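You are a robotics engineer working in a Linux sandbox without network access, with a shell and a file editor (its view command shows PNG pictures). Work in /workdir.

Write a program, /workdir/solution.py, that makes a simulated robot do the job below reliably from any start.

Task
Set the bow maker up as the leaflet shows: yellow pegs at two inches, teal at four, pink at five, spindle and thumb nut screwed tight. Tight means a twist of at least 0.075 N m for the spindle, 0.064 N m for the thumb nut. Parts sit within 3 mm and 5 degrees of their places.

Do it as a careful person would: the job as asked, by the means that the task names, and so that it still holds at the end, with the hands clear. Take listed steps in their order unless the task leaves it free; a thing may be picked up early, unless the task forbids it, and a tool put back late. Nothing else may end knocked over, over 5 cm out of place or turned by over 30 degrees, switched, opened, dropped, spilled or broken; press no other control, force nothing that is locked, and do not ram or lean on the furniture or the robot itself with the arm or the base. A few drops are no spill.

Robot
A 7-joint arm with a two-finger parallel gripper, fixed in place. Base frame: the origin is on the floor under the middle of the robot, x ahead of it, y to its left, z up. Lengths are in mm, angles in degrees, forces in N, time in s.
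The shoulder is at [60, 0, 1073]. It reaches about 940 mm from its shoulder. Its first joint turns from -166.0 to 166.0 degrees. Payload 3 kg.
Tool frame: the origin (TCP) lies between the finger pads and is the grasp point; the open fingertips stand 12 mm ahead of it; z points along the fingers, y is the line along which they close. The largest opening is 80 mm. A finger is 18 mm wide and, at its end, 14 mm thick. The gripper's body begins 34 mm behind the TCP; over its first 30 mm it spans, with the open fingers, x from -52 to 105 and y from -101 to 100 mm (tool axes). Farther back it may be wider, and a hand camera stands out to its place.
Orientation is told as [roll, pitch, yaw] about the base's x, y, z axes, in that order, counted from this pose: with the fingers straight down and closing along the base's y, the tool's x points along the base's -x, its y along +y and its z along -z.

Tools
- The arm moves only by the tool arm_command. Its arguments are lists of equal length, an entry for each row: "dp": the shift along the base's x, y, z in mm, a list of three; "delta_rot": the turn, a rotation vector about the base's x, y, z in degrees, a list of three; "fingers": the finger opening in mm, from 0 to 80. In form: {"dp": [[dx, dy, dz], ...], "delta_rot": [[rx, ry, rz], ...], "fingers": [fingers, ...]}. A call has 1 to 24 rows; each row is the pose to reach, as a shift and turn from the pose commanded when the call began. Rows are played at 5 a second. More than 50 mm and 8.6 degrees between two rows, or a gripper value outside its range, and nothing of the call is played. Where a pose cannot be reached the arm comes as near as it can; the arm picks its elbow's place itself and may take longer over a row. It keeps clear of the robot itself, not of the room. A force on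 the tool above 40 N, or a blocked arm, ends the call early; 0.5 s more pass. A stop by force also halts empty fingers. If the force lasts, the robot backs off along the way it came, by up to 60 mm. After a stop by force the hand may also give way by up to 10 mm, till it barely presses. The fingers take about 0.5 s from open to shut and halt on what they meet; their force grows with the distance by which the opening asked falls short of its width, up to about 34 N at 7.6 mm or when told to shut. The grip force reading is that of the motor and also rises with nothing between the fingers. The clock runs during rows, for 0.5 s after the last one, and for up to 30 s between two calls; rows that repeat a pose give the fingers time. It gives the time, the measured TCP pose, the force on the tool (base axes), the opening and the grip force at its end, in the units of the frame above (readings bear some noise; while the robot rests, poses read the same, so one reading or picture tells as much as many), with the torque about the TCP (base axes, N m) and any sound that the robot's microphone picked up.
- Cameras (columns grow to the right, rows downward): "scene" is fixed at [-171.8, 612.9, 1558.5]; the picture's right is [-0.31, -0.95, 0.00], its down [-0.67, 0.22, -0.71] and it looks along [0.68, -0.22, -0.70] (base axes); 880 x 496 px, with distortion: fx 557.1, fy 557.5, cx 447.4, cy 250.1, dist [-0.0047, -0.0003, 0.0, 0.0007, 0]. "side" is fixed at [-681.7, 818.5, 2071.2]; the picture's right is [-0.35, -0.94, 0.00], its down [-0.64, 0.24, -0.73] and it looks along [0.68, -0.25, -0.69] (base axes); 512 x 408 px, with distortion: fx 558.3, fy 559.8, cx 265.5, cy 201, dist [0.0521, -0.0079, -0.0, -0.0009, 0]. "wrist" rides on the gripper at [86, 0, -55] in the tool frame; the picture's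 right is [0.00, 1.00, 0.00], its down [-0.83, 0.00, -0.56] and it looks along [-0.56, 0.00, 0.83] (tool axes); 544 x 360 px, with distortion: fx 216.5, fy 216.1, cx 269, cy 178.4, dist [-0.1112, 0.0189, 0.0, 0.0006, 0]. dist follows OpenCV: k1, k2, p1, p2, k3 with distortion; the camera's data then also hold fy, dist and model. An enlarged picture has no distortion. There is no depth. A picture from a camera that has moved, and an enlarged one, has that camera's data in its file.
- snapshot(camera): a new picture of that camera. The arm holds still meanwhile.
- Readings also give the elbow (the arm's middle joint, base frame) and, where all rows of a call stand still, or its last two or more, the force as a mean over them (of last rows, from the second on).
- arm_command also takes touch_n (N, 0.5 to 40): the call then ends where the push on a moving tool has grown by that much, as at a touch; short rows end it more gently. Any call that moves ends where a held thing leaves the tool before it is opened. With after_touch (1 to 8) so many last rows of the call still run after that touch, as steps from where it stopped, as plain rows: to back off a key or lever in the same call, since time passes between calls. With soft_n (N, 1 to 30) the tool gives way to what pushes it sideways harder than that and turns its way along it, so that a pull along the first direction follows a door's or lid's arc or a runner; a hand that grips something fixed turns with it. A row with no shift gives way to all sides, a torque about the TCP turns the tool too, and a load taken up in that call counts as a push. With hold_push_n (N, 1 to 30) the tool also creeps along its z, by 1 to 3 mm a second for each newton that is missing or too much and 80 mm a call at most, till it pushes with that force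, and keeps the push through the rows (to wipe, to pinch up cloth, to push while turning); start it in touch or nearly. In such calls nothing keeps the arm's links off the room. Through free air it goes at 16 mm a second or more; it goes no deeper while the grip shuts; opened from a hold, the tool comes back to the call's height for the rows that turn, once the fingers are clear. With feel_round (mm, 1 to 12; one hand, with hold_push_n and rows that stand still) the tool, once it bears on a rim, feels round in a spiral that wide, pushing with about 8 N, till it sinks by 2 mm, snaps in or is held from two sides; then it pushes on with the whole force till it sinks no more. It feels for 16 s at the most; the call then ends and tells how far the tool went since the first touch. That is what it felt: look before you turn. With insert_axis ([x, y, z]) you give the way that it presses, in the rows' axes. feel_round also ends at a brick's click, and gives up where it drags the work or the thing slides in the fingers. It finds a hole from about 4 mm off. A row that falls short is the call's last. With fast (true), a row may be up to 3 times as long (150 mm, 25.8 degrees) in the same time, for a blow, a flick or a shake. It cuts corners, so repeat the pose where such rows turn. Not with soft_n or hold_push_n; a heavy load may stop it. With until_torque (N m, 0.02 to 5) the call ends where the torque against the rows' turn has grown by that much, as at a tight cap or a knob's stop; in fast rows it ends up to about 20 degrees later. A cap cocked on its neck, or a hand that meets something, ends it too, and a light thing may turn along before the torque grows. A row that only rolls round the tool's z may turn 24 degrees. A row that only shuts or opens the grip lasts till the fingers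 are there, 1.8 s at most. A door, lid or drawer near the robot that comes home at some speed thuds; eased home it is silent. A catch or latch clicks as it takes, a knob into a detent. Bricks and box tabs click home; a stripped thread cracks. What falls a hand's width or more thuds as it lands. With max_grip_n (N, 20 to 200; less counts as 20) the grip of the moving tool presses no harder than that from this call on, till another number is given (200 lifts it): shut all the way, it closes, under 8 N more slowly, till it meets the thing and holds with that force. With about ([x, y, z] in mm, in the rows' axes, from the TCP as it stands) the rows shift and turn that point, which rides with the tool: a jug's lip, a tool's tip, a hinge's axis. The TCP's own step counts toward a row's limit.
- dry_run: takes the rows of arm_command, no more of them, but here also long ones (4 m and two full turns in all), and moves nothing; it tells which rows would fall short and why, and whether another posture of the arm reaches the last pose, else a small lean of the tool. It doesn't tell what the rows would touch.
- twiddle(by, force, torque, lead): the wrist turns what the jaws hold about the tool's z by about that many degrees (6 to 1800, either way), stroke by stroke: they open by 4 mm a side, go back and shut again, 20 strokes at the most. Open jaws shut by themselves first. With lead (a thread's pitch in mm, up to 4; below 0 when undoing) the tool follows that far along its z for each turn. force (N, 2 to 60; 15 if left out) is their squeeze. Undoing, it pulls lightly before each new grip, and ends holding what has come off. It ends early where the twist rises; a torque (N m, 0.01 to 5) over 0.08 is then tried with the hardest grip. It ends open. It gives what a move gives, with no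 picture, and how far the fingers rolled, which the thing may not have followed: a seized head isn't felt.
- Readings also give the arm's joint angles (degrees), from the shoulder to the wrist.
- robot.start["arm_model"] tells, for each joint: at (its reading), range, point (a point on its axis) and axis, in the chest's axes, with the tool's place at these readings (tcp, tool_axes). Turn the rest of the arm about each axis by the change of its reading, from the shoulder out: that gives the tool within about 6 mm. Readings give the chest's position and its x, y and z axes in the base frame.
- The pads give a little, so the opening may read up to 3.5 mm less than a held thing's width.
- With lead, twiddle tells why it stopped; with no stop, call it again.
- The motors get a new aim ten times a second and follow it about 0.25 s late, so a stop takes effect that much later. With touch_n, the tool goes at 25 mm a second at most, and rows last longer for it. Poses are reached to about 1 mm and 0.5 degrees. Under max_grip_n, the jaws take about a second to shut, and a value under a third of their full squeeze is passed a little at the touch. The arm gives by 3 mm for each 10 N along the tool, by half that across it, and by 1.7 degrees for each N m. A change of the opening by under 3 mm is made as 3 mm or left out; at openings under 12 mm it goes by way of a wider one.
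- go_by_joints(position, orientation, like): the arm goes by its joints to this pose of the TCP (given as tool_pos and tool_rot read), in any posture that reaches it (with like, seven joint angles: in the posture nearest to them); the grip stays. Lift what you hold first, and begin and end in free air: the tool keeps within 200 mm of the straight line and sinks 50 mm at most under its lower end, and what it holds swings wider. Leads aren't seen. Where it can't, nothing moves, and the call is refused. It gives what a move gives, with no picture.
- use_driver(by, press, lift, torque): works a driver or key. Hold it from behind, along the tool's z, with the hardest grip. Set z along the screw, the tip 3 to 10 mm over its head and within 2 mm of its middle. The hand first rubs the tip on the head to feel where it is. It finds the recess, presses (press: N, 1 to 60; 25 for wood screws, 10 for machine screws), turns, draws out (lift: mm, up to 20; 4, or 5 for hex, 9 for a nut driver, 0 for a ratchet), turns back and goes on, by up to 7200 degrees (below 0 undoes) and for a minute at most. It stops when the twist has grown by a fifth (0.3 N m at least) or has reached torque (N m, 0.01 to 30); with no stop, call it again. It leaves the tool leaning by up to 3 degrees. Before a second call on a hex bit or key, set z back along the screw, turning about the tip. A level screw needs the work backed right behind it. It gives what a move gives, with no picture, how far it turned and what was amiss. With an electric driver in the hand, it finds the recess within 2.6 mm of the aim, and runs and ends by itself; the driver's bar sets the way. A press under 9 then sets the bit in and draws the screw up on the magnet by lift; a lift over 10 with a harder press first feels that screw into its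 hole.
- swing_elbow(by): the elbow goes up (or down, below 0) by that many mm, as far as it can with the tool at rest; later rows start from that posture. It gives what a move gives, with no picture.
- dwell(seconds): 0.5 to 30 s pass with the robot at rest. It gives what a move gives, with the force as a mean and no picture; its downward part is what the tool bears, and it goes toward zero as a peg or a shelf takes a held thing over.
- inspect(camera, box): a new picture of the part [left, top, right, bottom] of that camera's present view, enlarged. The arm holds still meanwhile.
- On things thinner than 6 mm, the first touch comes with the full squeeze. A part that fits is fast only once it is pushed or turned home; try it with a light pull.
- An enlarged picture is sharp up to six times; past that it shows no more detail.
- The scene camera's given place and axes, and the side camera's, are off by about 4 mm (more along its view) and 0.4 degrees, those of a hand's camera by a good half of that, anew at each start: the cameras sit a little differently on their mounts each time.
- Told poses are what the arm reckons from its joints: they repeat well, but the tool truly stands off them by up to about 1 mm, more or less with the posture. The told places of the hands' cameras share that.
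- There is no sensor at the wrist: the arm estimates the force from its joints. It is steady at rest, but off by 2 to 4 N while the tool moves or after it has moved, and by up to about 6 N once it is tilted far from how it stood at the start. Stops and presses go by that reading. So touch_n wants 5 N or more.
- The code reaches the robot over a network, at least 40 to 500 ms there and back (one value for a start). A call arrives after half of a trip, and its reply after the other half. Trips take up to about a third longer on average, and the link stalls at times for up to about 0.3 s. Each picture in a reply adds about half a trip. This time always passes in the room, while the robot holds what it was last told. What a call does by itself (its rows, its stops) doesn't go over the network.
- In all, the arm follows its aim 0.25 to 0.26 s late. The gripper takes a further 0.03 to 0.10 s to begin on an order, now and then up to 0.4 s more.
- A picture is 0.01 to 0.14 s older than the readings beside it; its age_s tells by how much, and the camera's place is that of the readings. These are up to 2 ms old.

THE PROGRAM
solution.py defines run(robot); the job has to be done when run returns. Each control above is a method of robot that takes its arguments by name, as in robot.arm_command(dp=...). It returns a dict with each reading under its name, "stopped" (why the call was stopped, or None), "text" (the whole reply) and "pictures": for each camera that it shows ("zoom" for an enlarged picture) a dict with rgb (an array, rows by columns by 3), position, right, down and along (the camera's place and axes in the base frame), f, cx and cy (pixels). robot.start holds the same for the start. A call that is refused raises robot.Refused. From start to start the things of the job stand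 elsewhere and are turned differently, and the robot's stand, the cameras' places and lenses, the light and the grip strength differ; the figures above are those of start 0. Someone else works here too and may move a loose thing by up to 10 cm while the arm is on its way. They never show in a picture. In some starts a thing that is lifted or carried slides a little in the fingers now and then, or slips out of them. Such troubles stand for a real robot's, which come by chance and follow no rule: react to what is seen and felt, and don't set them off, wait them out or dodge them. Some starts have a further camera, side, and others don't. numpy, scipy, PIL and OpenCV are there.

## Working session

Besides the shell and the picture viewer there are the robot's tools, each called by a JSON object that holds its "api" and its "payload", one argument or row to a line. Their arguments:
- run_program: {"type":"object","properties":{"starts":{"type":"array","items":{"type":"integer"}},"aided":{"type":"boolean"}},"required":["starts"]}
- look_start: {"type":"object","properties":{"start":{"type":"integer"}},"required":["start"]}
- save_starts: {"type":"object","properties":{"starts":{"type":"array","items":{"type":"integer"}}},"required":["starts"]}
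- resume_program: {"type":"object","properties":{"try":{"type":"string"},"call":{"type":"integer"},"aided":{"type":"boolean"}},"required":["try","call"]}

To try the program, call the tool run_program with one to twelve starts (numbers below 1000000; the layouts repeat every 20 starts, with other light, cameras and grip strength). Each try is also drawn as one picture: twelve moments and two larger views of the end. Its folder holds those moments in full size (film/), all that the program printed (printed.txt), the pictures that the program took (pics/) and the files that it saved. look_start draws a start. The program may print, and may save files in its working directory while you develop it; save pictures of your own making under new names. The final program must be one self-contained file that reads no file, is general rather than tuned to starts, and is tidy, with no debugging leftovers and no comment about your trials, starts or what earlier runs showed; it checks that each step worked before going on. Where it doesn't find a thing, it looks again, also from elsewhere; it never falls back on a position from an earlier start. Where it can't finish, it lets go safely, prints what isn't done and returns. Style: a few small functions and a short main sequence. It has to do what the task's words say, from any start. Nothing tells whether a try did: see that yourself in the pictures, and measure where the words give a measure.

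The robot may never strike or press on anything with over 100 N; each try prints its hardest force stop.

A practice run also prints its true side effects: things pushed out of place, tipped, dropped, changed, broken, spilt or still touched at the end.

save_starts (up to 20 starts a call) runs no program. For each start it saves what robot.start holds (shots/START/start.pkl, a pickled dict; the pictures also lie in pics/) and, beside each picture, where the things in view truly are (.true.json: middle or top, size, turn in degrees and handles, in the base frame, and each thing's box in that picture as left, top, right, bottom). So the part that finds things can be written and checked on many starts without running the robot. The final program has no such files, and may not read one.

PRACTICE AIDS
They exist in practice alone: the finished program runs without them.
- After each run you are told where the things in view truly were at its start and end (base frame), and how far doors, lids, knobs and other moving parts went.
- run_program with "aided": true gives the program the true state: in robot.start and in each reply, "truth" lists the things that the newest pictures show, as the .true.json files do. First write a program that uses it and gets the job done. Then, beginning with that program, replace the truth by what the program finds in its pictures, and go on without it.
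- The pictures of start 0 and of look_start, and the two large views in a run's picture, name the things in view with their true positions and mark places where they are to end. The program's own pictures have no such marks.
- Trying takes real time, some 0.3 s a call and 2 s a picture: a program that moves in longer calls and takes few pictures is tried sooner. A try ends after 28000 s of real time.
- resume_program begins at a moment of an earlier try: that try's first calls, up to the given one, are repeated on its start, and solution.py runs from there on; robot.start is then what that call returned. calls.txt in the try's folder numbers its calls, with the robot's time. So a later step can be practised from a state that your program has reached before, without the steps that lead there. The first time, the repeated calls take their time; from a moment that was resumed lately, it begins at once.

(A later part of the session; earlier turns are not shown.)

{"api": "run_program", "payload": {
  "starts": [31,32,33,34,35,36,37,38],
  "aided": true
}}

```text
start 31: the program ran to its end; ended at 2848 s after 1381 calls; force stops 0; side effects: bm dowel1 on the floor; bm nut on the floor; picture: runs/024_start31/film.png
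truly, at the start (base frame, mm): tall dowel middle [825.0, 266.0, 799.0], turned -33.0 degrees; tall dowel middle [860.0, 244.0, 799.0], turned -33.0 degrees; loop peg middle [801.0, 229.0, 775.0], turned -33.0 degrees; loop peg middle [789.0, 133.0, 775.0], turned -33.0 degrees; loop peg middle [777.0, 192.0, 775.0], turned -33.0 degrees; loop peg middle [836.0, 207.0, 775.0], turned -33.0 degrees; loop peg middle [753.0, 155.0, 775.0], turned -33.0 degrees; loop peg middle [813.0, 170.0, 775.0], turned -33.0 degrees; ribbon guide middle [270.0, 472.0, 785.0], turned 68.0 degrees; cork washer middle [254.0, 429.0, 766.0], turned -22.0 degrees; dotted ribbon reel middle [377.0, 278.0, 760.0], turned -156.0 degrees; wooden disc middle [593.0, 96.0, 745.0], turned -131.0 degrees; spindle middle [485.0, 526.0, 750.0], turned 17.0 degrees; thumb nut middle [476.0, 233.0, 747.0], turned -140.0 degrees; spindle block middle [270.0, 470.0, 756.0], turned -22.0 degrees
truly, at the end (base frame, mm): tall dowel middle [558.0, 314.0, 801.0], turned -17.0 degrees; tall dowel middle [315.0, 73.0, 5.0], turned -121.0 degrees; loop peg middle [586.0, 271.0, 777.0], turned -49.0 degrees; loop peg middle [514.0, 343.0, 777.0], turned 160.0 degrees; loop peg middle [478.0, 379.0, 777.0], turned -33.0 degrees; loop peg middle [622.0, 235.0, 777.0], turned -34.0 degrees; loop peg middle [460.0, 397.0, 777.0], turned 1.0 degrees; loop peg middle [640.0, 217.0, 777.0], turned -12.0 degrees; ribbon guide middle [433.0, 416.0, 787.0], turned 135.0 degrees; cork washer middle [397.0, 452.0, 776.0], turned -161.0 degrees; dotted ribbon reel middle [397.0, 452.0, 798.0], turned 154.0 degrees; wooden disc middle [404.0, 653.0, 745.0], turned 51.0 degrees; spindle middle [397.0, 451.0, 798.0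], turned -104.0 degrees; thumb nut middle [34.0, 227.0, 7.0], turned -139.0 degrees; spindle block middle [270.0, 470.0, 756.0], turned -22.0 degrees; leaflet middle [638.0, 528.0, 888.0], turned -42.0 degrees
702 LOST thumb nut
991 LOST near dowel
1380 The bow maker is set up.
1380 JUDGE [934.0, 0.0] [('wooden disc', [7.0, 201.7, -78.4], 0), ('thumb nut', [-363.0, -224.3, -830.8], 0), ('near dowel', [15.2, 13.9, -0.4], 0)]

start 32: the program did not end by itself; ended at 1432 s after 554 calls; force stops 1, the hardest at 40 N; side effects: none; picture: runs/024_start32/film.png
truly, at the start (base frame, mm): tall dowel middle [831.0, 222.0, 799.0], turned -33.0 degrees; tall dowel middle [866.0, 199.0, 799.0], turned -33.0 degrees; loop peg middle [807.0, 185.0, 775.0], turned -33.0 degrees; loop peg middle [794.0, 89.0, 775.0], turned -33.0 degrees; loop peg middle [783.0, 148.0, 775.0], turned -33.0 degrees; loop peg middle [842.0, 162.0, 775.0], turned -33.0 degrees; loop peg middle [759.0, 112.0, 775.0], turned -33.0 degrees; loop peg middle [818.0, 125.0, 775.0], turned -33.0 degrees; ribbon guide middle [376.0, 589.0, 785.0], turned 56.0 degrees; cork washer middle [350.0, 551.0, 766.0], turned -34.0 degrees; dotted ribbon reel middle [416.0, 300.0, 760.0], turned -134.0 degrees; wooden disc middle [503.0, 243.0, 745.0], turned -76.0 degrees; spindle middle [520.0, 520.0, 750.0], turned -155.0 degrees; thumb nut middle [570.0, 181.0, 747.0], turned -96.0 degrees; spindle block middle [375.0, 587.0, 756.0], turned -34.0 degrees; leaflet middle [701.0, 496.0, 888.0], turned -44.0 degrees
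truly, at the end (base frame, mm): tall dowel middle [831.0, 222.0, 799.0], turned -33.0 degrees; tall dowel middle [866.0, 199.0, 799.0], turned -33.0 degrees; loop peg middle [807.0, 185.0, 775.0], turned -33.0 degrees; loop peg middle [794.0, 89.0, 775.0], turned -33.0 degrees; loop peg middle [783.0, 148.0, 775.0], turned -33.0 degrees; loop peg middle [842.0, 162.0, 775.0], turned -33.0 degrees; loop peg middle [759.0, 112.0, 775.0], turned -33.0 degrees; loop peg middle [818.0, 125.0, 775.0], turned -33.0 degrees; ribbon guide middle [375.0, 589.0, 785.0], turned 56.0 degrees; cork washer middle [468.0, 451.0, 776.0], turned -128.0 degrees; dotted ribbon reel middle [468.0, 451.0, 798.0], turned -131.0 degrees; wooden disc middle [481.0, 388.0, 767.0], turned -64.0 degrees; spindle middle [468.0, 451.0, 798.0], turned -84.0 degrees; thumb nut middle [570.0, 181.0, 747.0], turned -96.0 degrees; spindle block middle [374.0, 588.0, 756.0], turned -34.0 degrees; leaflet middle [701.0, 496.0, 888.0], turned -44.0 degrees

start 33: the program ran to its end; ended at 3125 s after 1453 calls; force stops 0; side effects: none; picture: runs/024_start33/film.png
truly, at the start (base frame, mm): tall dowel middle [739.0, 209.0, 799.0], turned -13.0 degrees; tall dowel middle [780.0, 200.0, 799.0], turned -13.0 degrees; loop peg middle [729.0, 166.0, 775.0], turned -13.0 degrees; loop peg middle [751.0, 71.0, 775.0], turned -13.0 degrees; loop peg middle [720.0, 123.0, 775.0], turned -13.0 degrees; loop peg middle [770.0, 157.0, 775.0], turned -13.0 degrees; loop peg middle [710.0, 80.0, 775.0], turned -13.0 degrees; loop peg middle [761.0, 114.0, 775.0], turned -13.0 degrees; ribbon guide middle [404.0, 649.0, 785.0], turned 56.0 degrees; cork washer middle [379.0,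 611.0, 766.0], turned -34.0 degrees; dotted ribbon reel middle [412.0, 311.0, 760.0], turned -106.0 degrees; wooden disc middle [267.0, 541.0, 745.0], turned -64.0 degrees; spindle middle [510.0, 556.0, 750.0], turned -28.0 degrees; thumb nut middle [594.0, 161.0, 747.0], turned 63.0 degrees; peg block middle [745.0, 140.0, 748.0], turned -13.0 degrees
truly, at the end (base frame, mm): tall dowel middle [592.0, 350.0, 801.0], turned 27.0 degrees; tall dowel middle [578.0, 335.0, 801.0], turned 63.0 degrees; loop peg middle [550.0, 378.0, 777.0], turned 101.0 degrees; loop peg middle [622.0, 306.0, 777.0], turned 78.0 degrees; loop peg middle [657.0, 270.0, 777.0], turned 39.0 degrees; loop peg middle [514.0, 414.0, 777.0], turned 179.0 degrees; loop peg middle [496.0, 432.0, 777.0], turned 44.0 degrees; loop peg middle [911.0, 253.0, 746.0], turned -176.0 degrees; ribbon guide middle [468.0, 451.0, 787.0], turned -45.0 degrees; cork washer middle [432.0, 486.0, 776.0], turned 176.0 degrees; dotted ribbon reel middle [433.0, 486.0, 798.0], turned -157.0 degrees; wooden disc middle [432.0, 487.0, 823.0], turned -76.0 degrees; spindle middle [433.0, 487.0, 798.0], turned -156.0 degrees; thumb nut middle [433.0, 487.0, 838.0], turned -137.0 degrees
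1450 LOST right pink peg
1452 The bow maker is set up.
1452 JUDGE [238.2, 90.0] [('right pink peg', [236.2, 0.3, -30.7], 90)]

start 34: the program did not end by itself; ended at 142 s after 95 calls; force stops 0; side effects: none; picture: runs/024_start34/film.png
truly, at the start (base frame, mm): tall dowel middle [586.0, -366.0, 799.0], turned -92.0 degrees; tall dowel middle [584.0, -408.0, 799.0], turned -92.0 degrees; loop peg middle [542.0, -364.0, 775.0], turned -92.0 degrees; loop peg middle [452.0, -402.0, 775.0], turned -92.0 degrees; loop peg middle [498.0, -362.0, 775.0], turned -92.0 degrees; loop peg middle [540.0, -406.0, 775.0], turned -92.0 degrees; loop peg middle [454.0, -360.0, 775.0], turned -92.0 degrees; loop peg middle [496.0, -404.0, 775.0], turned -92.0 degrees; ribbon guide middle [567.0, 236.0, 785.0], turned -21.0 degrees; cork washer middle [524.0, 252.0, 766.0], turned -111.0 degrees; dotted ribbon reel middle [402.0, -245.0, 760.0], turned 173.0 degrees; wooden disc middle [396.0, 145.0, 745.0], turned -137.0 degrees; spindle middle [644.0, 8.0, 750.0], turned 147.0 degrees; thumb nut middle [461.0, -165.0, 747.0], turned 102.0 degrees; spindle block middle [565.0, 236.0, 756.0], turned -111.0 degrees; leaflet middle [762.0, 55.0, 888.0], turned -85.0 degrees
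truly, at the end (base frame, mm): tall dowel middle [586.0, -366.0, 799.0], turned -92.0 degrees; tall dowel middle [584.0, -408.0, 799.0], turned -92.0 degrees; loop peg middle [542.0, -364.0, 775.0], turned -92.0 degrees; loop peg middle [452.0, -402.0, 775.0], turned -92.0 degrees; loop peg middle [498.0, -362.0, 775.0], turned -92.0 degrees; loop peg middle [540.0, -406.0, 775.0], turned -92.0 degrees; loop peg middle [454.0, -360.0, 775.0], turned -92.0 degrees; loop peg middle [496.0, -404.0, 775.0], turned -92.0 degrees; ribbon guide middle [567.0, 236.0, 785.0], turned -21.0 degrees; cork washer middle [524.0, 252.0, 766.0], turned -111.0 degrees; dotted ribbon reel middle [402.0, -245.0, 760.0], turned 173.0 degrees; wooden disc middle [396.0, 145.0, 745.0], turned -137.0 degrees; spindle middle [646.0, 16.0, 750.0], turned 144.0 degrees; thumb nut middle [461.0, -165.0, 747.0], turned 102.0 degrees; spindle block middle [565.0, 236.0, 756.0], turned -111.0 degrees; leaflet middle [762.0, 55.0, 888.0], turned -85.0 degrees

start 35: the program ran to its end; ended at 3163 s after 1393 calls; force stops 1, the hardest at 48 N; side effects: none; picture: runs/024_start35/film.png
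truly, at the start (base frame, mm): tall dowel middle [870.0, 248.0, 799.0], turned -62.0 degrees; tall dowel middle [890.0, 211.0, 799.0], turned -62.0 degrees; loop peg middle [831.0, 227.0, 775.0], turned -62.0 degrees; loop peg middle [774.0, 148.0, 775.0], turned -62.0 degrees; loop peg middle [792.0, 206.0, 775.0], turned -62.0 degrees; loop peg middle [851.0, 190.0, 775.0], turned -62.0 degrees; loop peg middle [754.0, 185.0, 775.0], turned -62.0 degrees; loop peg middle [812.0, 169.0, 775.0], turned -62.0 degrees; ribbon guide middle [405.0, 569.0, 785.0], turned 65.0 degrees; cork washer middle [385.0, 527.0, 766.0], turned -25.0 degrees; dotted ribbon reel middle [724.0, 76.0, 760.0], turned -70.0 degrees; wooden disc middle [743.0, 393.0, 745.0], turned -39.0 degrees; spindle middle [623.0, 496.0, 750.0], turned -169.0 degrees; thumb nut middle [551.0, 260.0, 747.0], turned -6.0 degrees
truly, at the end (base frame, mm): tall dowel middle [664.0, 349.0, 801.0], turned -148.0 degrees; tall dowel middle [649.0, 335.0, 801.0], turned -33.0 degrees; loop peg middle [692.0, 307.0, 777.0], turned -55.0 degrees; loop peg middle [620.0, 378.0, 777.0], turned -43.0 degrees; loop peg middle [728.0, 270.0, 777.0], turned -43.0 degrees; loop peg middle [584.0, 414.0, 777.0], turned -166.0 degrees; loop peg middle [566.0, 432.0, 777.0], turned -115.0 degrees; loop peg middle [746.0, 253.0, 777.0], turned -63.0 degrees; ribbon guide middle [541.0, 456.0, 796.0], turned -45.0 degrees; cork washer middle [504.0, 487.0, 776.0], turned -45.0 degrees; dotted ribbon reel middle [503.0, 487.0, 798.0], turned -40.0 degrees; wooden disc middle [503.0, 487.0, 823.0], turned -24.0 degrees; spindle middle [503.0, 487.0, 798.0], turned -175.0 degrees; thumb nut middle [503.0, 487.0,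 838.0], turned 173.0 degrees
688 LOST ribbon guide
1392 The bow maker is set up.
1392 JUDGE [11.4, 39.0] [('ribbon guide', [2.6, 4.7, 10.0], 39)]

start 36: the program ran to its end; ended at 2658 s after 1215 calls; force stops 2, the hardest at 55 N; side effects: none; picture: runs/024_start36/film.png
truly, at the start (base frame, mm): tall dowel middle [752.0, 300.0, 799.0], turned -53.0 degrees; tall dowel middle [777.0, 267.0, 799.0], turned -53.0 degrees; loop peg middle [717.0, 274.0, 775.0], turned -53.0 degrees; loop peg middle [672.0, 187.0, 775.0], turned -53.0 degrees; loop peg middle [682.0, 247.0, 775.0], turned -53.0 degrees; loop peg middle [742.0, 240.0, 775.0], turned -53.0 degrees; loop peg middle [646.0, 221.0, 775.0], turned -53.0 degrees; loop peg middle [707.0, 214.0, 775.0], turned -53.0 degrees; ribbon guide middle [208.0, 625.0, 785.0], turned 72.0 degrees; cork washer middle [193.0, 582.0, 766.0], turned -18.0 degrees; dotted ribbon reel middle [225.0, 414.0, 760.0], turned -168.0 degrees; wooden disc middle [472.0, 172.0, 745.0], turned -8.0 degrees; spindle middle [293.0, 597.0, 750.0], turned 120.0 degrees; thumb nut middle [571.0, 111.0, 747.0], turned 7.0 degrees
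truly, at the end (base frame, mm): tall dowel middle [487.0, 385.0, 801.0], turned -27.0 degrees; tall dowel middle [472.0, 371.0, 801.0], turned -33.0 degrees; loop peg middle [515.0, 342.0, 777.0], turned -46.0 degrees; loop peg middle [443.0, 413.0, 777.0], turned -30.0 degrees; loop peg middle [684.0, 393.0, 746.0], turned 74.0 degrees; loop peg middle [398.0, 257.0, 746.0], turned -150.0 degrees; loop peg middle [389.0, 467.0, 777.0], turned 74.0 degrees; loop peg middle [644.0, 396.0, 746.0], turned -159.0 degrees; ribbon guide middle [362.0, 487.0, 787.0], turned 135.0 degrees; cork washer middle [327.0, 522.0, 776.0], turned -120.0 degrees; dotted ribbon reel middle [326.0, 523.0, 798.0], turned -169.0 degrees; wooden disc middle [327.0, 522.0, 823.0], turned 37.0 degrees; spindle middle [327.0, 522.0, 798.0], turned -58.0 degrees; thumb nut middle [327.0, 522.0, 838.0], turned 43.0 degrees; leaflet middle [563.0, 589.0, 888.0], turned -44.0 degrees
879 LOST left teal peg
1212 LOST right pink peg
1214 The bow maker is set up.
1214 JUDGE [195.1, 90.0] [('left teal peg', [-8.3, -192.2, -32.7], 90), ('right teal peg', [-152.0, -48.6, -32.7], 90), ('right pink peg', [76.0, 108.4, -32.7], 90)]

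start 37: the program did not end by itself; ended at 167 s after 95 calls; force stops 0; side effects: none; picture: runs/024_start37/film.png
truly, at the start (base frame, mm): tall dowel middle [857.0, 177.0, 799.0], turned -58.0 degrees; tall dowel middle [879.0, 141.0, 799.0], turned -58.0 degrees; loop peg middle [820.0, 154.0, 775.0], turned -58.0 degrees; loop peg middle [767.0, 72.0, 775.0], turned -58.0 degrees; loop peg middle [783.0, 131.0, 775.0], turned -58.0 degrees; loop peg middle [842.0, 118.0, 775.0], turned -58.0 degrees; loop peg middle [745.0, 108.0, 775.0], turned -58.0 degrees; loop peg middle [805.0, 95.0, 775.0], turned -58.0 degrees; ribbon guide middle [274.0, 483.0, 785.0], turned 34.0 degrees; cork washer middle [235.0, 458.0, 766.0], turned -56.0 degrees; dotted ribbon reel middle [394.0, 254.0, 760.0], turned 158.0 degrees; wooden disc middle [509.0, 184.0, 745.0], turned -81.0 degrees; spindle middle [427.0, 497.0, 750.0], turned -112.0 degrees; thumb nut middle [578.0, 45.0, 747.0], turned 88.0 degrees
truly, at the end (base frame, mm): tall dowel middle [857.0, 177.0, 799.0], turned -58.0 degrees; tall dowel middle [879.0, 141.0, 799.0], turned -58.0 degrees; loop peg middle [820.0, 154.0, 775.0], turned -58.0 degrees; loop peg middle [767.0, 72.0, 775.0], turned -58.0 degrees; loop peg middle [783.0, 131.0, 775.0], turned -58.0 degrees; loop peg middle [842.0, 118.0, 775.0], turned -58.0 degrees; loop peg middle [745.0, 108.0, 775.0], turned -58.0 degrees; loop peg middle [805.0, 95.0, 775.0], turned -58.0 degrees; ribbon guide middle [274.0, 483.0, 785.0], turned 34.0 degrees; cork washer middle [235.0, 458.0, 766.0], turned -56.0 degrees; dotted ribbon reel middle [394.0, 254.0, 760.0], turned 158.0 degrees; wooden disc middle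 [509.0, 184.0, 745.0], turned -81.0 degrees; spindle middle [651.0, 56.0, 750.0], turned -45.0 degrees; thumb nut middle [578.0, 45.0, 747.0], turned 88.0 degrees; spindle block middle [272.0, 482.0, 756.0], turned -56.0 degrees; leaflet middle [686.0, 473.0, 888.0], turned -46.0 degrees

start 38: the program ran to its end; ended at 3897 s after 1756 calls; force stops 0; side effects: none; picture: runs/024_start38/film.png
truly, at the start (base frame, mm): tall dowel middle [743.0, 351.0, 799.0], turned -49.0 degrees; tall dowel middle [771.0, 320.0, 799.0], turned -49.0 degrees; loop peg middle [710.0, 322.0, 775.0], turned -49.0 degrees; loop peg middle [672.0, 233.0, 775.0], turned -49.0 degrees; loop peg middle [677.0, 293.0, 775.0], turned -49.0 degrees; loop peg middle [738.0, 291.0, 775.0], turned -49.0 degrees; loop peg middle [644.0, 264.0, 775.0], turned -49.0 degrees; loop peg middle [705.0, 262.0, 775.0], turned -49.0 degrees; ribbon guide middle [170.0, 589.0, 785.0], turned 24.0 degrees; cork washer middle [128.0, 571.0, 766.0], turned -66.0 degrees; dotted ribbon reel middle [503.0, 154.0, 760.0], turned 149.0 degrees; wooden disc middle [302.0, 340.0, 745.0], turned 35.0 degrees; spindle middle [361.0, 758.0, 750.0], turned 106.0 degrees; thumb nut middle [386.0, 223.0, 747.0], turned 8.0 degrees; leaflet middle [602.0, 570.0, 888.0], turned -45.0 degrees
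truly, at the end (base frame, mm): tall dowel middle [487.0, 386.0, 801.0], turned -8.0 degrees; tall dowel middle [473.0, 370.0, 801.0], turned -56.0 degrees; loop peg middle [515.0, 341.0, 777.0], turned -150.0 degrees; loop peg middle [443.0, 414.0, 777.0], turned -32.0 degrees; loop peg middle [586.0, 335.0, 751.0], turned -137.0 degrees; loop peg middle [408.0, 449.0, 777.0], turned -12.0 degrees; loop peg middle [390.0, 467.0, 777.0], turned 20.0 degrees; loop peg middle [569.0, 287.0, 777.0], turned 9.0 degrees; ribbon guide middle [300.0, 603.0, 743.0], turned 35.0 degrees; cork washer middle [327.0, 521.0, 776.0], turned -134.0 degrees; dotted ribbon reel middle [326.0, 521.0, 798.0], turned -163.0 degrees; wooden disc middle [327.0, 521.0, 823.0], turned 51.0 degrees; spindle middle [327.0, 522.0, 798.0], turned 80.0 degrees; thumb nut middle [327.0, 522.0, 837.0], turned 180.0 degrees
727 LOST ribbon guide
1545 LOST right teal peg
1753 The bow maker is set up.
1753 JUDGE [138.9, 90.0] [('ribbon guide', [-62.0, 116.5, -43.5], 90), ('right teal peg', [34.8, 29.3, -25.5], 81)]
```

```bash
cd /workdir; cp -r src bak/src_024; for s in 32 34 37; do ls runs/024_start$s; tail -3 runs/024_start$s/dev.txt | cut -c1-200; tail -3 runs/024_start$s/printed.txt; tail -2 runs/024_start$s/calls.txt | cut -c1-200; done; free -m; cat /sys/fs/cgroup/memory.max /sys/fs/cgroup/memory.events /sys/fs/cgroup/memory.peak 2>/dev/null; dmesg 2>/dev/null | grep -i -E 'kill|oom' | tail -8
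```

```text
calls.txt
dev.txt
film
film.png
pics
printed.txt
solution.py
 547 1422.2    survey/travel/travel arm_ 6 [713.4, 256.5, 952.2] [-0.2, 0.0, 45.0] err [0.9, -0.5, 0.3] F [2.0, -1.7, 1.6] w 80.0 j7 -31.1   
 550 1426.5    survey/travel/travel arm_ 7 [563.6, 405.2, 952.2] [-0.1, 0.2, 44.9] err [-0.4, -0.2, 0.3] F [1.6, -1.3, 0.7] w 80.0 j7 -12.2   
 553 1430.7    survey/travel/travel arm_ 7 [394.0, 547.2, 951.4] [0.2, -0.1, 45.3] err [-0.2, 0.4, -0.5] F [0.6, -0.8, 1.0] w 80.0 j7 8.6   
553 1430.7 s arm_command
554 1431.3 s snapshot
calls.txt
dev.txt
film
film.png
pics
printed.txt
solution.py
  88  137.2    survey/travel/travel arm_ 7 [584.7, -222.7, 952.7] [-0.1, -0.1, -0.1] err [-0.3, 0.1, 0.2] F [0.0, -2.8, -1.0] w 79.5 j7 -23.3   
  91  139.6    survey/travel/travel arm_ 7 [585.7, -12.7, 952.5] [-0.1, 0.3, 0.2] err [0.3, 0.1, -0.0] F [0.8, -2.6, -0.1] w 79.5 j7 -0.8   
  94  142.0    survey/travel/travel arm_ 7 [566.2, 207.1, 952.6] [-0.1, 0.1, 0.0] err [0.4, -0.1, 0.1] F [0.4, -2.3, -0.9] w 79.5 j7 24.7   
94 142.0 s arm_command
95 142.1 s snapshot
calls.txt
dev.txt
film
film.png
pics
printed.txt
solution.py
  88  160.0    survey/travel/travel arm_ 6 [677.3, 222.1, 952.4] [0.0, -0.1, 44.9] err [0.5, -0.0, 0.5] F [-0.4, 2.0, -1.3] w 80.0 j7 -15.9   
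  91  163.1    survey/travel/travel arm_ 7 [527.9, 370.6, 951.6] [0.0, -0.1, 44.9] err [-0.4, 0.0, -0.3] F [0.9, -0.2, 0.4] w 80.0 j7 2.4   
  94  166.2    survey/travel/travel arm_ 7 [358.3, 512.3, 951.5] [0.0, -0.1, 44.9] err [-0.2, 0.3, -0.4] F [0.7, 0.1, 0.5] w 80.0 j7 26.1   
94 166.2 s arm_command
95 166.5 s snapshot
               total        used        free      shared  buff/cache   available
Mem:            3984         366        3486          13         364        3617
Swap:              0           0           0
```

```bash
cd /workdir && ls && wc -l src/*.py && free -m
```

```text
bak
build.sh
dev
exp
pics
runs
shots
solution.py
src
start0
tools
v
  100 src/10_geometry.py
  118 src/20_things.py
  124 src/25_kit.py
   62 src/30_view.py
  105 src/40_edges.py
  135 src/45_colour.py
  113 src/50_arm.py
   94 src/55_cell.py
  211 src/60_survey.py
  234 src/70_plan.py
  185 src/80_handle.py
  130 src/90_main.py
 1611 total
               total        used        free      shared  buff/cache   available
Mem:            3984         368        3486          13         362        3616
Swap:              0           0           0
```

```bash
cd /workdir && cat src/10_geometry.py src/20_things.py src/25_kit.py src/30_view.py
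```

```text
"""Sets the bow maker up as its leaflet shows. Lengths are in mm, angles in degrees."""
import contextlib
import functools
import itertools
from dataclasses import dataclass, replace

import cv2
import numpy as np
from scipy.ndimage import gaussian_filter1d
from scipy.spatial.transform import Rotation


class Failure(Exception):
    """A step did not work."""


# ---------------------------------------------------------------- poses (4 x 4 matrices)

X, Y, Z = np.eye(3)


def pose(place=(0, 0, 0), turn=(0, 0, 0)):
    result = np.eye(4)
    result[:3, :3] = cv2.Rodrigues(np.radians(np.asarray(turn, float)))[0]
    result[:3, 3] = place
    return result


def spin(turn):
    return pose(turn=turn)


def placed(frame, place):
    result = frame.copy()
    result[:3, 3] = place
    return result


def raised(frame, height):
    return pose(height * Z) @ frame


def inverse(frame):
    return np.linalg.inv(frame)


def apply(frame, points):
    return np.asarray(points, float) @ frame[:3, :3].T + frame[:3, 3]


def length(vectors):
    return np.linalg.norm(vectors, axis=-1)


def unit(vectors):
    return vectors / np.maximum(length(vectors), 1e-9)[..., None]


def heading(vector):
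    return np.degrees(np.arctan2(vector[1], vector[0]))


def wrap(angle):
    return (angle + 180) % 360 - 180


def turn_of(frame):
    return Rotation.from_matrix(frame[:3, :3]).as_rotvec(degrees=True)


def turn_between(start, end):
    """The least turn that takes one direction to another."""
    axis = np.cross(start, end)
    return unit(axis) * np.degrees(np.arctan2(length(axis), start @ end))


def tilt_of(frame):
    return np.degrees(np.arccos(np.clip(frame[2, 2], -1, 1)))


def gap(frame, other):
    """How unlike two poses are, with a degree counting about one and a half millimetres."""
    return np.linalg.norm((frame - other) * [60, 60, 60, 1])


def grid(xs, ys, z=0.0):
    x, y = np.meshgrid(xs, ys)
    return np.stack([x, y, np.full(x.shape, z)], axis=-1)


def circle(count):
    angles = np.arange(count) * 2 * np.pi / count
    return np.stack([np.cos(angles), np.sin(angles), 0 * angles], axis=-1)


def distinct(frames, apart):
    """These poses in their order, without those whose axes are not so far apart from an earlier one's."""
    while len(frames):
        yield frames[0]
        frames = frames[np.linalg.norm((frames - frames[0]) * [0, 0, 25, 1], axis=(1, 2)) > apart]
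# ---------------------------------------------------------------- shapes

CORNERS = np.array(list(itertools.product((-1, 0, 1), repeat=3)))


@dataclass(frozen=True, eq=False)
class Solid:
    """A box, or a cylinder round z, in the axes of the thing that it belongs to."""
    middle: np.ndarray
    half: np.ndarray
    round: bool
    colour: str

    def distance(self, points):
        """How far points lie outside it."""
        local = np.abs(points - self.middle)
        if self.round:
            gaps = [np.hypot(local[..., 0], local[..., 1]) - self.half[0], local[..., 2] - self.half[2]]
        else:
            gaps = [local[..., axis] - self.half[axis] for axis in range(3)]
        return np.sqrt(sum(np.maximum(gap, 0) ** 2 for gap in gaps)) + np.minimum(np.maximum.reduce(gaps), 0)

    def entry(self, eye, rays):
        """At which multiple of each ray from the eye it is met (infinity for a miss)."""
        start, rays = eye - self.middle, rays + 1e-9
        ends = (-self.half - start) / rays, (self.half - start) / rays
        near, far = np.minimum(*ends).max(-1), np.maximum(*ends).min(-1)
        if self.round:
            a, b = (rays[..., :2] ** 2).sum(-1), rays[..., :2] @ start[:2]
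            root = np.sqrt(np.maximum(b * b - a * (start[:2] @ start[:2] - self.half[0] ** 2), 0))
            near, far = np.maximum(near, (-b - root) / a), np.minimum(far, (root - b) / a)
        return np.where((near < far) & (near > 0), near, np.inf)

    def edges(self, step, eye=None):
        """Points on its edges and their directions; a cylinder's flanks are those seen from the eye."""
        if self.round:
            radius, rise = self.half[0], self.half[2] * Z
            rim = circle(max(12 if eye is None else 36, int(2 * np.pi * radius / step)))
            points, along = [rim * radius - rise, rim * radius + rise], [np.cross(Z, rim)] * 2
            flanks = circle(8)
            if eye is not None:
                toward = (eye - self.middle) * [1, 1, 0]
                angle = np.degrees(np.arccos(radius / max(length(toward), radius)))
                flanks = [apply(spin(side * angle * Z), unit(toward)) for side in (-1, 1)]
            lines = [(radius * flank, rise) for flank in flanks]
        else:
            points, along = [], []
            lines = [(np.roll([0, a, b], axis) * self.half, np.roll(X, axis) * self.half)
                     for axis in range(3) for a in (-1, 1) for b in (-1, 1)]
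        for middle, reach in lines:
            shares = np.linspace(-1, 1, 2 * round(2 * length(reach) / step) + 1)[1::2]
            points.append(middle + shares[:, None] * reach)
            along.append(np.tile(unit(reach), (len(shares), 1)))
        return np.vstack(points) + self.middle, np.vstack(along)

    def wire(self):
        corners = np.zeros((0, 3)) if self.round else self.middle + self.half * CORNERS
        return np.vstack([self.edges(3 + self.half.max() / 12)[0], corners])

    def filling(self, count):
        """Up to so many points, spread evenly through it."""
        shares = (np.arange(count)[:, None] * [0.81917, 0.67104, 0.5497] + 0.5) % 1
        points = self.middle + (2 * shares - 1) * self.half
        return points[self.distance(points) < 0]


def slab(xs, ys, zs, colour=""):
    return Solid(np.mean([xs, ys, zs], axis=1), np.ptp([xs, ys, zs], axis=1) / 2, False, colour)


def rod(width, zs, colour="", x=0.0, y=0.0):
    return Solid(np.array([x, y, np.mean(zs)]), np.array([width, width, np.ptp(zs)]) / 2, True, colour)


def hole(width, z, x=0.0, y=0.0):
    return rod(width, (z - 0.02, z + 0.02), "hole", x, y)


def bore(width, end):
    return hole(width, -end), hole(width, end)


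@dataclass(eq=False)
class Thing:
    name: str
    solids: list
    frame: np.ndarray = None
    rests: tuple = ()       # its poses over whatever it can stand or lie on
    load: tuple = ()        # the look of what stands in it, to know it by
    margin: float = 0.0     # room to leave round it, on top of the usual
    homes: tuple = ()       # where it may stand: the name of a block or the board, and a pose on it
    flips: tuple = (0,)     # the turns about its x that its colours don't tell apart, though its edges do
    faces_robot: bool = False
    fixed: bool = False     # fitted to the board

    def at(self, frame):
        return replace(self, frame=frame)

    @property
    def place(self):
        return self.frame[:3, 3]

    @property
    def body(self):
        return [solid for solid in self.solids if solid.colour != "hole"]

    def outline(self):
        return apply(self.frame, np.vstack([solid.wire for solid in self.body]))

    def distance(self, points):
        local = apply(inverse(self.frame), points)
        return np.minimum.reduce([solid.distance(local) for solid in self.body])

    def entries(self, eye, rays):
        back = inverse(self.frame)
        eye, rays = apply(back, eye), rays @ self.frame[:3, :3]
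        return np.array([solid.entry(eye, rays) for solid in self.body])
# ---------------------------------------------------------------- the kit
# The board's axes: x along it, y away from its figures, z up, from the point on its top between the dowel holes.

INCH = 25.4
BOARD_HEIGHT, HOLE_DEPTH = 22.0, 16.0
PEG_INCHES = {"yellow": 2, "teal": 4, "pink": 5}
PEG_HOLES = [(side * inches * INCH, 0.0) for side in (-1, 1) for inches in (2, 3, 4, 5)]
DOWEL_HOLES = [(0.0, 10.5), (0.0, -10.5)]
SOCKETS = list(itertools.product((-21, 21), (-66, -22, 22, 66)))
INSERT, SLOT = (-210.0, -6.0), (-160.0, -6.0)
BOARD = [slab((-252, 148), (-51, 39), (-BOARD_HEIGHT, 0), "wood"),
         *(slab((x - 11, x + 11), (-73, 61), (-BOARD_HEIGHT, -19)) for x in (-204, 100)),
         slab((-163.6, -156.4), (-18.5, 6.5), (-0.52, -0.48), "hole"), hole(15, 0, *INSERT),
         *(hole(12.5, -0.5, *at) for at in PEG_HOLES), *(hole(10.5, -0.5, *at) for at in DOWEL_HOLES)]


@dataclass(eq=False)
class Part(Thing):
    width: float = 0.0      # between the fingers
    holds: tuple = ()       # where it is taken, along its axis
    seat: tuple = ()        # where it belongs, in the board's axes
    squeeze: float = 200.0  # the hardest grip that it bears, in newtons
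    pitch: float = 0.0      # of its thread, if it has one
    release: float = 0.0    # how far above its seat the fingers let go of it
    two_ended: bool = True  # it fits either way up

    @property
    def is_ring(self):
        return any(solid.colour == "hole" and solid.round for solid in self.solids)


def standing(height):
    return pose(height * Z)


def lying(height, tilt=90):
    return pose(height * Z, tilt * Y)


def resting(thing, tilt):
    """The thing's pose, tilted so far, over the top that it touches."""
    return lying(-thing.at(spin(tilt * Y)).outline()[:, 2].min(), tilt)


def surroundings():
    leaflet = [slab((-210, 210), (0, 3), (0, 302), "print"),
               *(slab((-210, 210), (3, 135 - 0.45 * z), (z, z + 75)) for z in (0, 75, 150, 225))]
    return [Thing("leaflet", leaflet, rests=(spin(-14 * X),), margin=6, faces_robot=True),
            Thing("peg block", [slab((-40, 40), (-88, 88), (-8, 8), "wood")], rests=(standing(8),),
                  load=[rod(12, (8, 58), "yellow teal pink dowel", *at) for at in SOCKETS]),
            Thing("spindle block", [slab((-40, 40), (-70, 70), (-8, 8), "wood"), rod(10.6, (8, 24), "wood", 0, -44),
                                    hole(9, 8, 0, 44)], rests=(standing(8),),
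                  load=[rod(44, (16, 20), "cork", 0, -44), slab((-12, 12), (-1, 5), (8, 78), "white")])]


def peg_holes(height):
    return [("board", pose((*at, height))) for at in PEG_HOLES[1::2] + PEG_HOLES[::2]]


def pin(name, colour, width, tall, at):
    half = tall / 2
    return Part(name, [rod(width - 0.2, (0.8 - half, half - 0.8), colour)], rests=(standing(half), lying(width / 2)),
                width=width, holds=(half - 13, half - 7, half - 22), seat=(*at, half - HOLE_DEPTH),
                homes=[*peg_holes(half - HOLE_DEPTH), *(("peg block", pose((*socket, half - 4))) for socket in SOCKETS)])


def parts_in_order():
    spindle = [rod(27.6, (-6, 6), "brass"), rod(12, (6, 61), "steel glare brown"),
               rod(7.5, (-15, -6), "steel"), rod(5.6, (61, 74), "steel")]
    reel = [rod(52, (-19, 19), "ribbon white glare"), *bore(13.2, 20),
            rod(55.2, (-20, -19), "white glare"), rod(55.2, (19, 20), "white glare")]
    guide = [slab((-3, 3), (-12, 12), (-41, 41), "white glare"),
             *(slab((face - 0.02, face + 0.02), (-3, 3), (-8, 33), "hole") for face in (-3, 3))]
    return [
        Part("spindle", spindle, rests=(standing(15), standing(6), lying(14.5, 98)), width=12, holds=(50, 38, 24, 56), seat=(*INSERT, 6),
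             pitch=1.25, release=8, two_ended=False, homes=peg_holes(6)),
        Part("cork washer", [rod(43.8, (-2, 2), "cork"), *bore(14, 2)], rests=(standing(2),), squeeze=20, release=30,
             width=44, holds=(7.5, 11.4), seat=(*INSERT, 14), homes=[("spindle block", pose((0, -44, 18)))]),
        Part("reel", reel, rests=(standing(20), lying(27.5)), width=55, holds=(18, 8), seat=(*INSERT, 36),
             squeeze=20),
        Part("wooden disc", [rod(37.8, (-5, 5), "brown"), *bore(13.2, 4.5)], rests=(standing(5), lying(19)),
             width=38, holds=(9.5, 11.5), seat=(*INSERT, 61)),
        Part("thumb nut", [rod(25.8, (-7, 7), "brass"), *bore(6.5, 6.5)], rests=(standing(7), lying(13)),
             width=26, holds=(8, 10), seat=(*INSERT, 75.4), pitch=1, release=6, two_ended=False),
        Part("ribbon guide", guide, rests=(standing(41), lying(12) @ spin(90 * Z), lying(3)),
             width=24, holds=(28, 35, 18), seat=(*SLOT, 41 - HOLE_DEPTH), two_ended=False, flips=(0, 180),
             homes=[("spindle block", pose((0, 2, 37), 90 * Z))]),
        *(pin(f"{which} dowel", "dowel", 10, 110, at) for which, at in zip(("far", "near"), DOWEL_HOLES)),
        *(pin(f"{which} {colour} peg", colour, 12, 62, (side * inches * INCH, 0))
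          for colour, inches in PEG_INCHES.items() for which, side in (("left", -1), ("right", 1)))]


# ---------------------------------------------------------------- the hand, in the tool's axes

SHOULDER = np.array([60.0, 0.0, 1073.0])
DOWN = spin(180 * Y)
OPEN = 80.0
CAMERA = pose((85.6, 0, -54.7), -34.2 * Y) @ spin(90 * Z)
HAND_BODY = [slab((-24, 24), (-105, 105), (-70, -32.5)), slab((-35, 35), (-105, 105), (-108, -62)),
             slab((-56, -25), (-20, 20), (-82, -41)), slab((70, 112), (-17, 17), (-88, -44)),
             slab((28, 78), (-17, 17), (-108, -65)), rod(98, (-150, -108)), rod(150, (-290, -150))]


@functools.cache
def hand_solids(opening):
    return HAND_BODY + [slab((-half, half), side * (opening / 2 + np.array(ys)), zs) for side in (-1, 1)
                        for half, ys, zs in ((9, (0, 14), (-7, 12)), (10, (4, 21), (-17, -7)), (11, (9, 27), (-34, -17)))]


def fingertips(opening):
    return grid((-9, 9), (-14 - opening / 2, 14 + opening / 2), 12).reshape(-1, 3)


def wrist_of(tool):
    """Where the forearm ends, in the tool's axes."""
    return 88 * unit(apply(inverse(tool), SHOULDER) * [1, 1, 0]) - 207 * Z


def hand(tool, opening):
    """The hand with the wrist, which bulges out to the left."""
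    wrist = wrist_of(tool)
    joint = [rod(width, (z - half, z + half), "", x, y) for x, y, z in (wrist, wrist + 0.7 * np.cross(Z, wrist))
             for width, half in ((136, 25), (96, 50))]
    return Thing("hand", hand_solids(round(opening)) + joint, tool)
# ---------------------------------------------------------------- pictures

class View:
    """A picture with its camera's pose (axes: right, down, along)."""

    def __init__(self, picture, frame=None, hand=None):
        self.picture, self.hand = picture, hand
        self.rgb = np.asarray(picture["rgb"], np.float32)
        self.size = np.array(self.rgb.shape[1::-1])
        self.frame = self.told_frame() if frame is None else frame

    def told_frame(self):
        axes = np.array([self.picture[name] for name in ("right", "down", "along")]).T
        return pose(self.picture["position"], turn_of(axes))

    @property
    def eye(self):
        return self.frame[:3, 3]

    def project(self, points):
        lens = self.picture
        local = (np.asarray(points, float) - self.eye) @ self.frame[:3, :3]
        flat = local[..., :2] / np.maximum(local[..., 2:], 1e-3)
        if "dist" in lens:
            k1, k2, p1, p2, k3 = lens["dist"]
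            flat = np.clip(flat, -9, 9)
            r2 = np.minimum((flat ** 2).sum(-1, keepdims=True), 3.5)
            flat = (flat * (1 + r2 * (k1 + r2 * (k2 + r2 * k3)))
                    + 2 * flat.prod(-1, keepdims=True) * [p1, p2] + (r2 + 2 * flat ** 2) * [p2, p1])
        return flat * [lens["f"], lens.get("fy", lens["f"])] + [lens["cx"], lens["cy"]]

    def rays(self, pixels):
        lens = self.picture
        matrix = np.array([[lens["f"], 0, lens["cx"]], [0, lens.get("fy", lens["f"]), lens["cy"]], [0, 0, 1]], float)
        flat = cv2.undistortPoints(pixels.reshape(-1, 1, 2), matrix, np.array(lens.get("dist", [0] * 5), float))
        return unit(np.insert(flat.reshape(pixels.shape), 2, 1, axis=-1)) @ self.frame[:3, :3].T

    def scale(self, points):
        """Pixels to the millimetre at these points."""
        return self.picture["f"] / np.maximum((points - self.eye) @ self.frame[:3, 2], 1)

    def contains(self, pixels, border=1):
        return ((pixels >= border) & (pixels <= self.size - 1 - border)).all(-1)

    def hidden(self, points, things):
        rays = points - self.eye
        first = np.min([thing.entries(self.eye, rays).min(0) for thing in things], axis=0)
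        return (1 - first) * length(rays) > 1.0

    def box_round(self, points):
        """The part of the picture to enlarge so that it shows these points."""
        pixels = np.clip(self.project(points).reshape(-1, 2), 0, self.size)
        low, high = pixels.min(0), pixels.max(0)
        half = self.size / 2 * np.clip(((high - low) / self.size).max(), 1 / 6, 1)
        middle = np.clip((low + high) / 2, half, self.size - half)
        return [int(round(edge)) for edge in (*(middle - half), *(middle + half))]


def sample(image, pixels):
    """The image's values at a two-dimensional array of pixel places."""
    pixels = np.clip(pixels, -9, 9000).astype(np.float32)
    return cv2.remap(image, pixels, None, cv2.INTER_LINEAR, borderMode=cv2.BORDER_REPLICATE)
```

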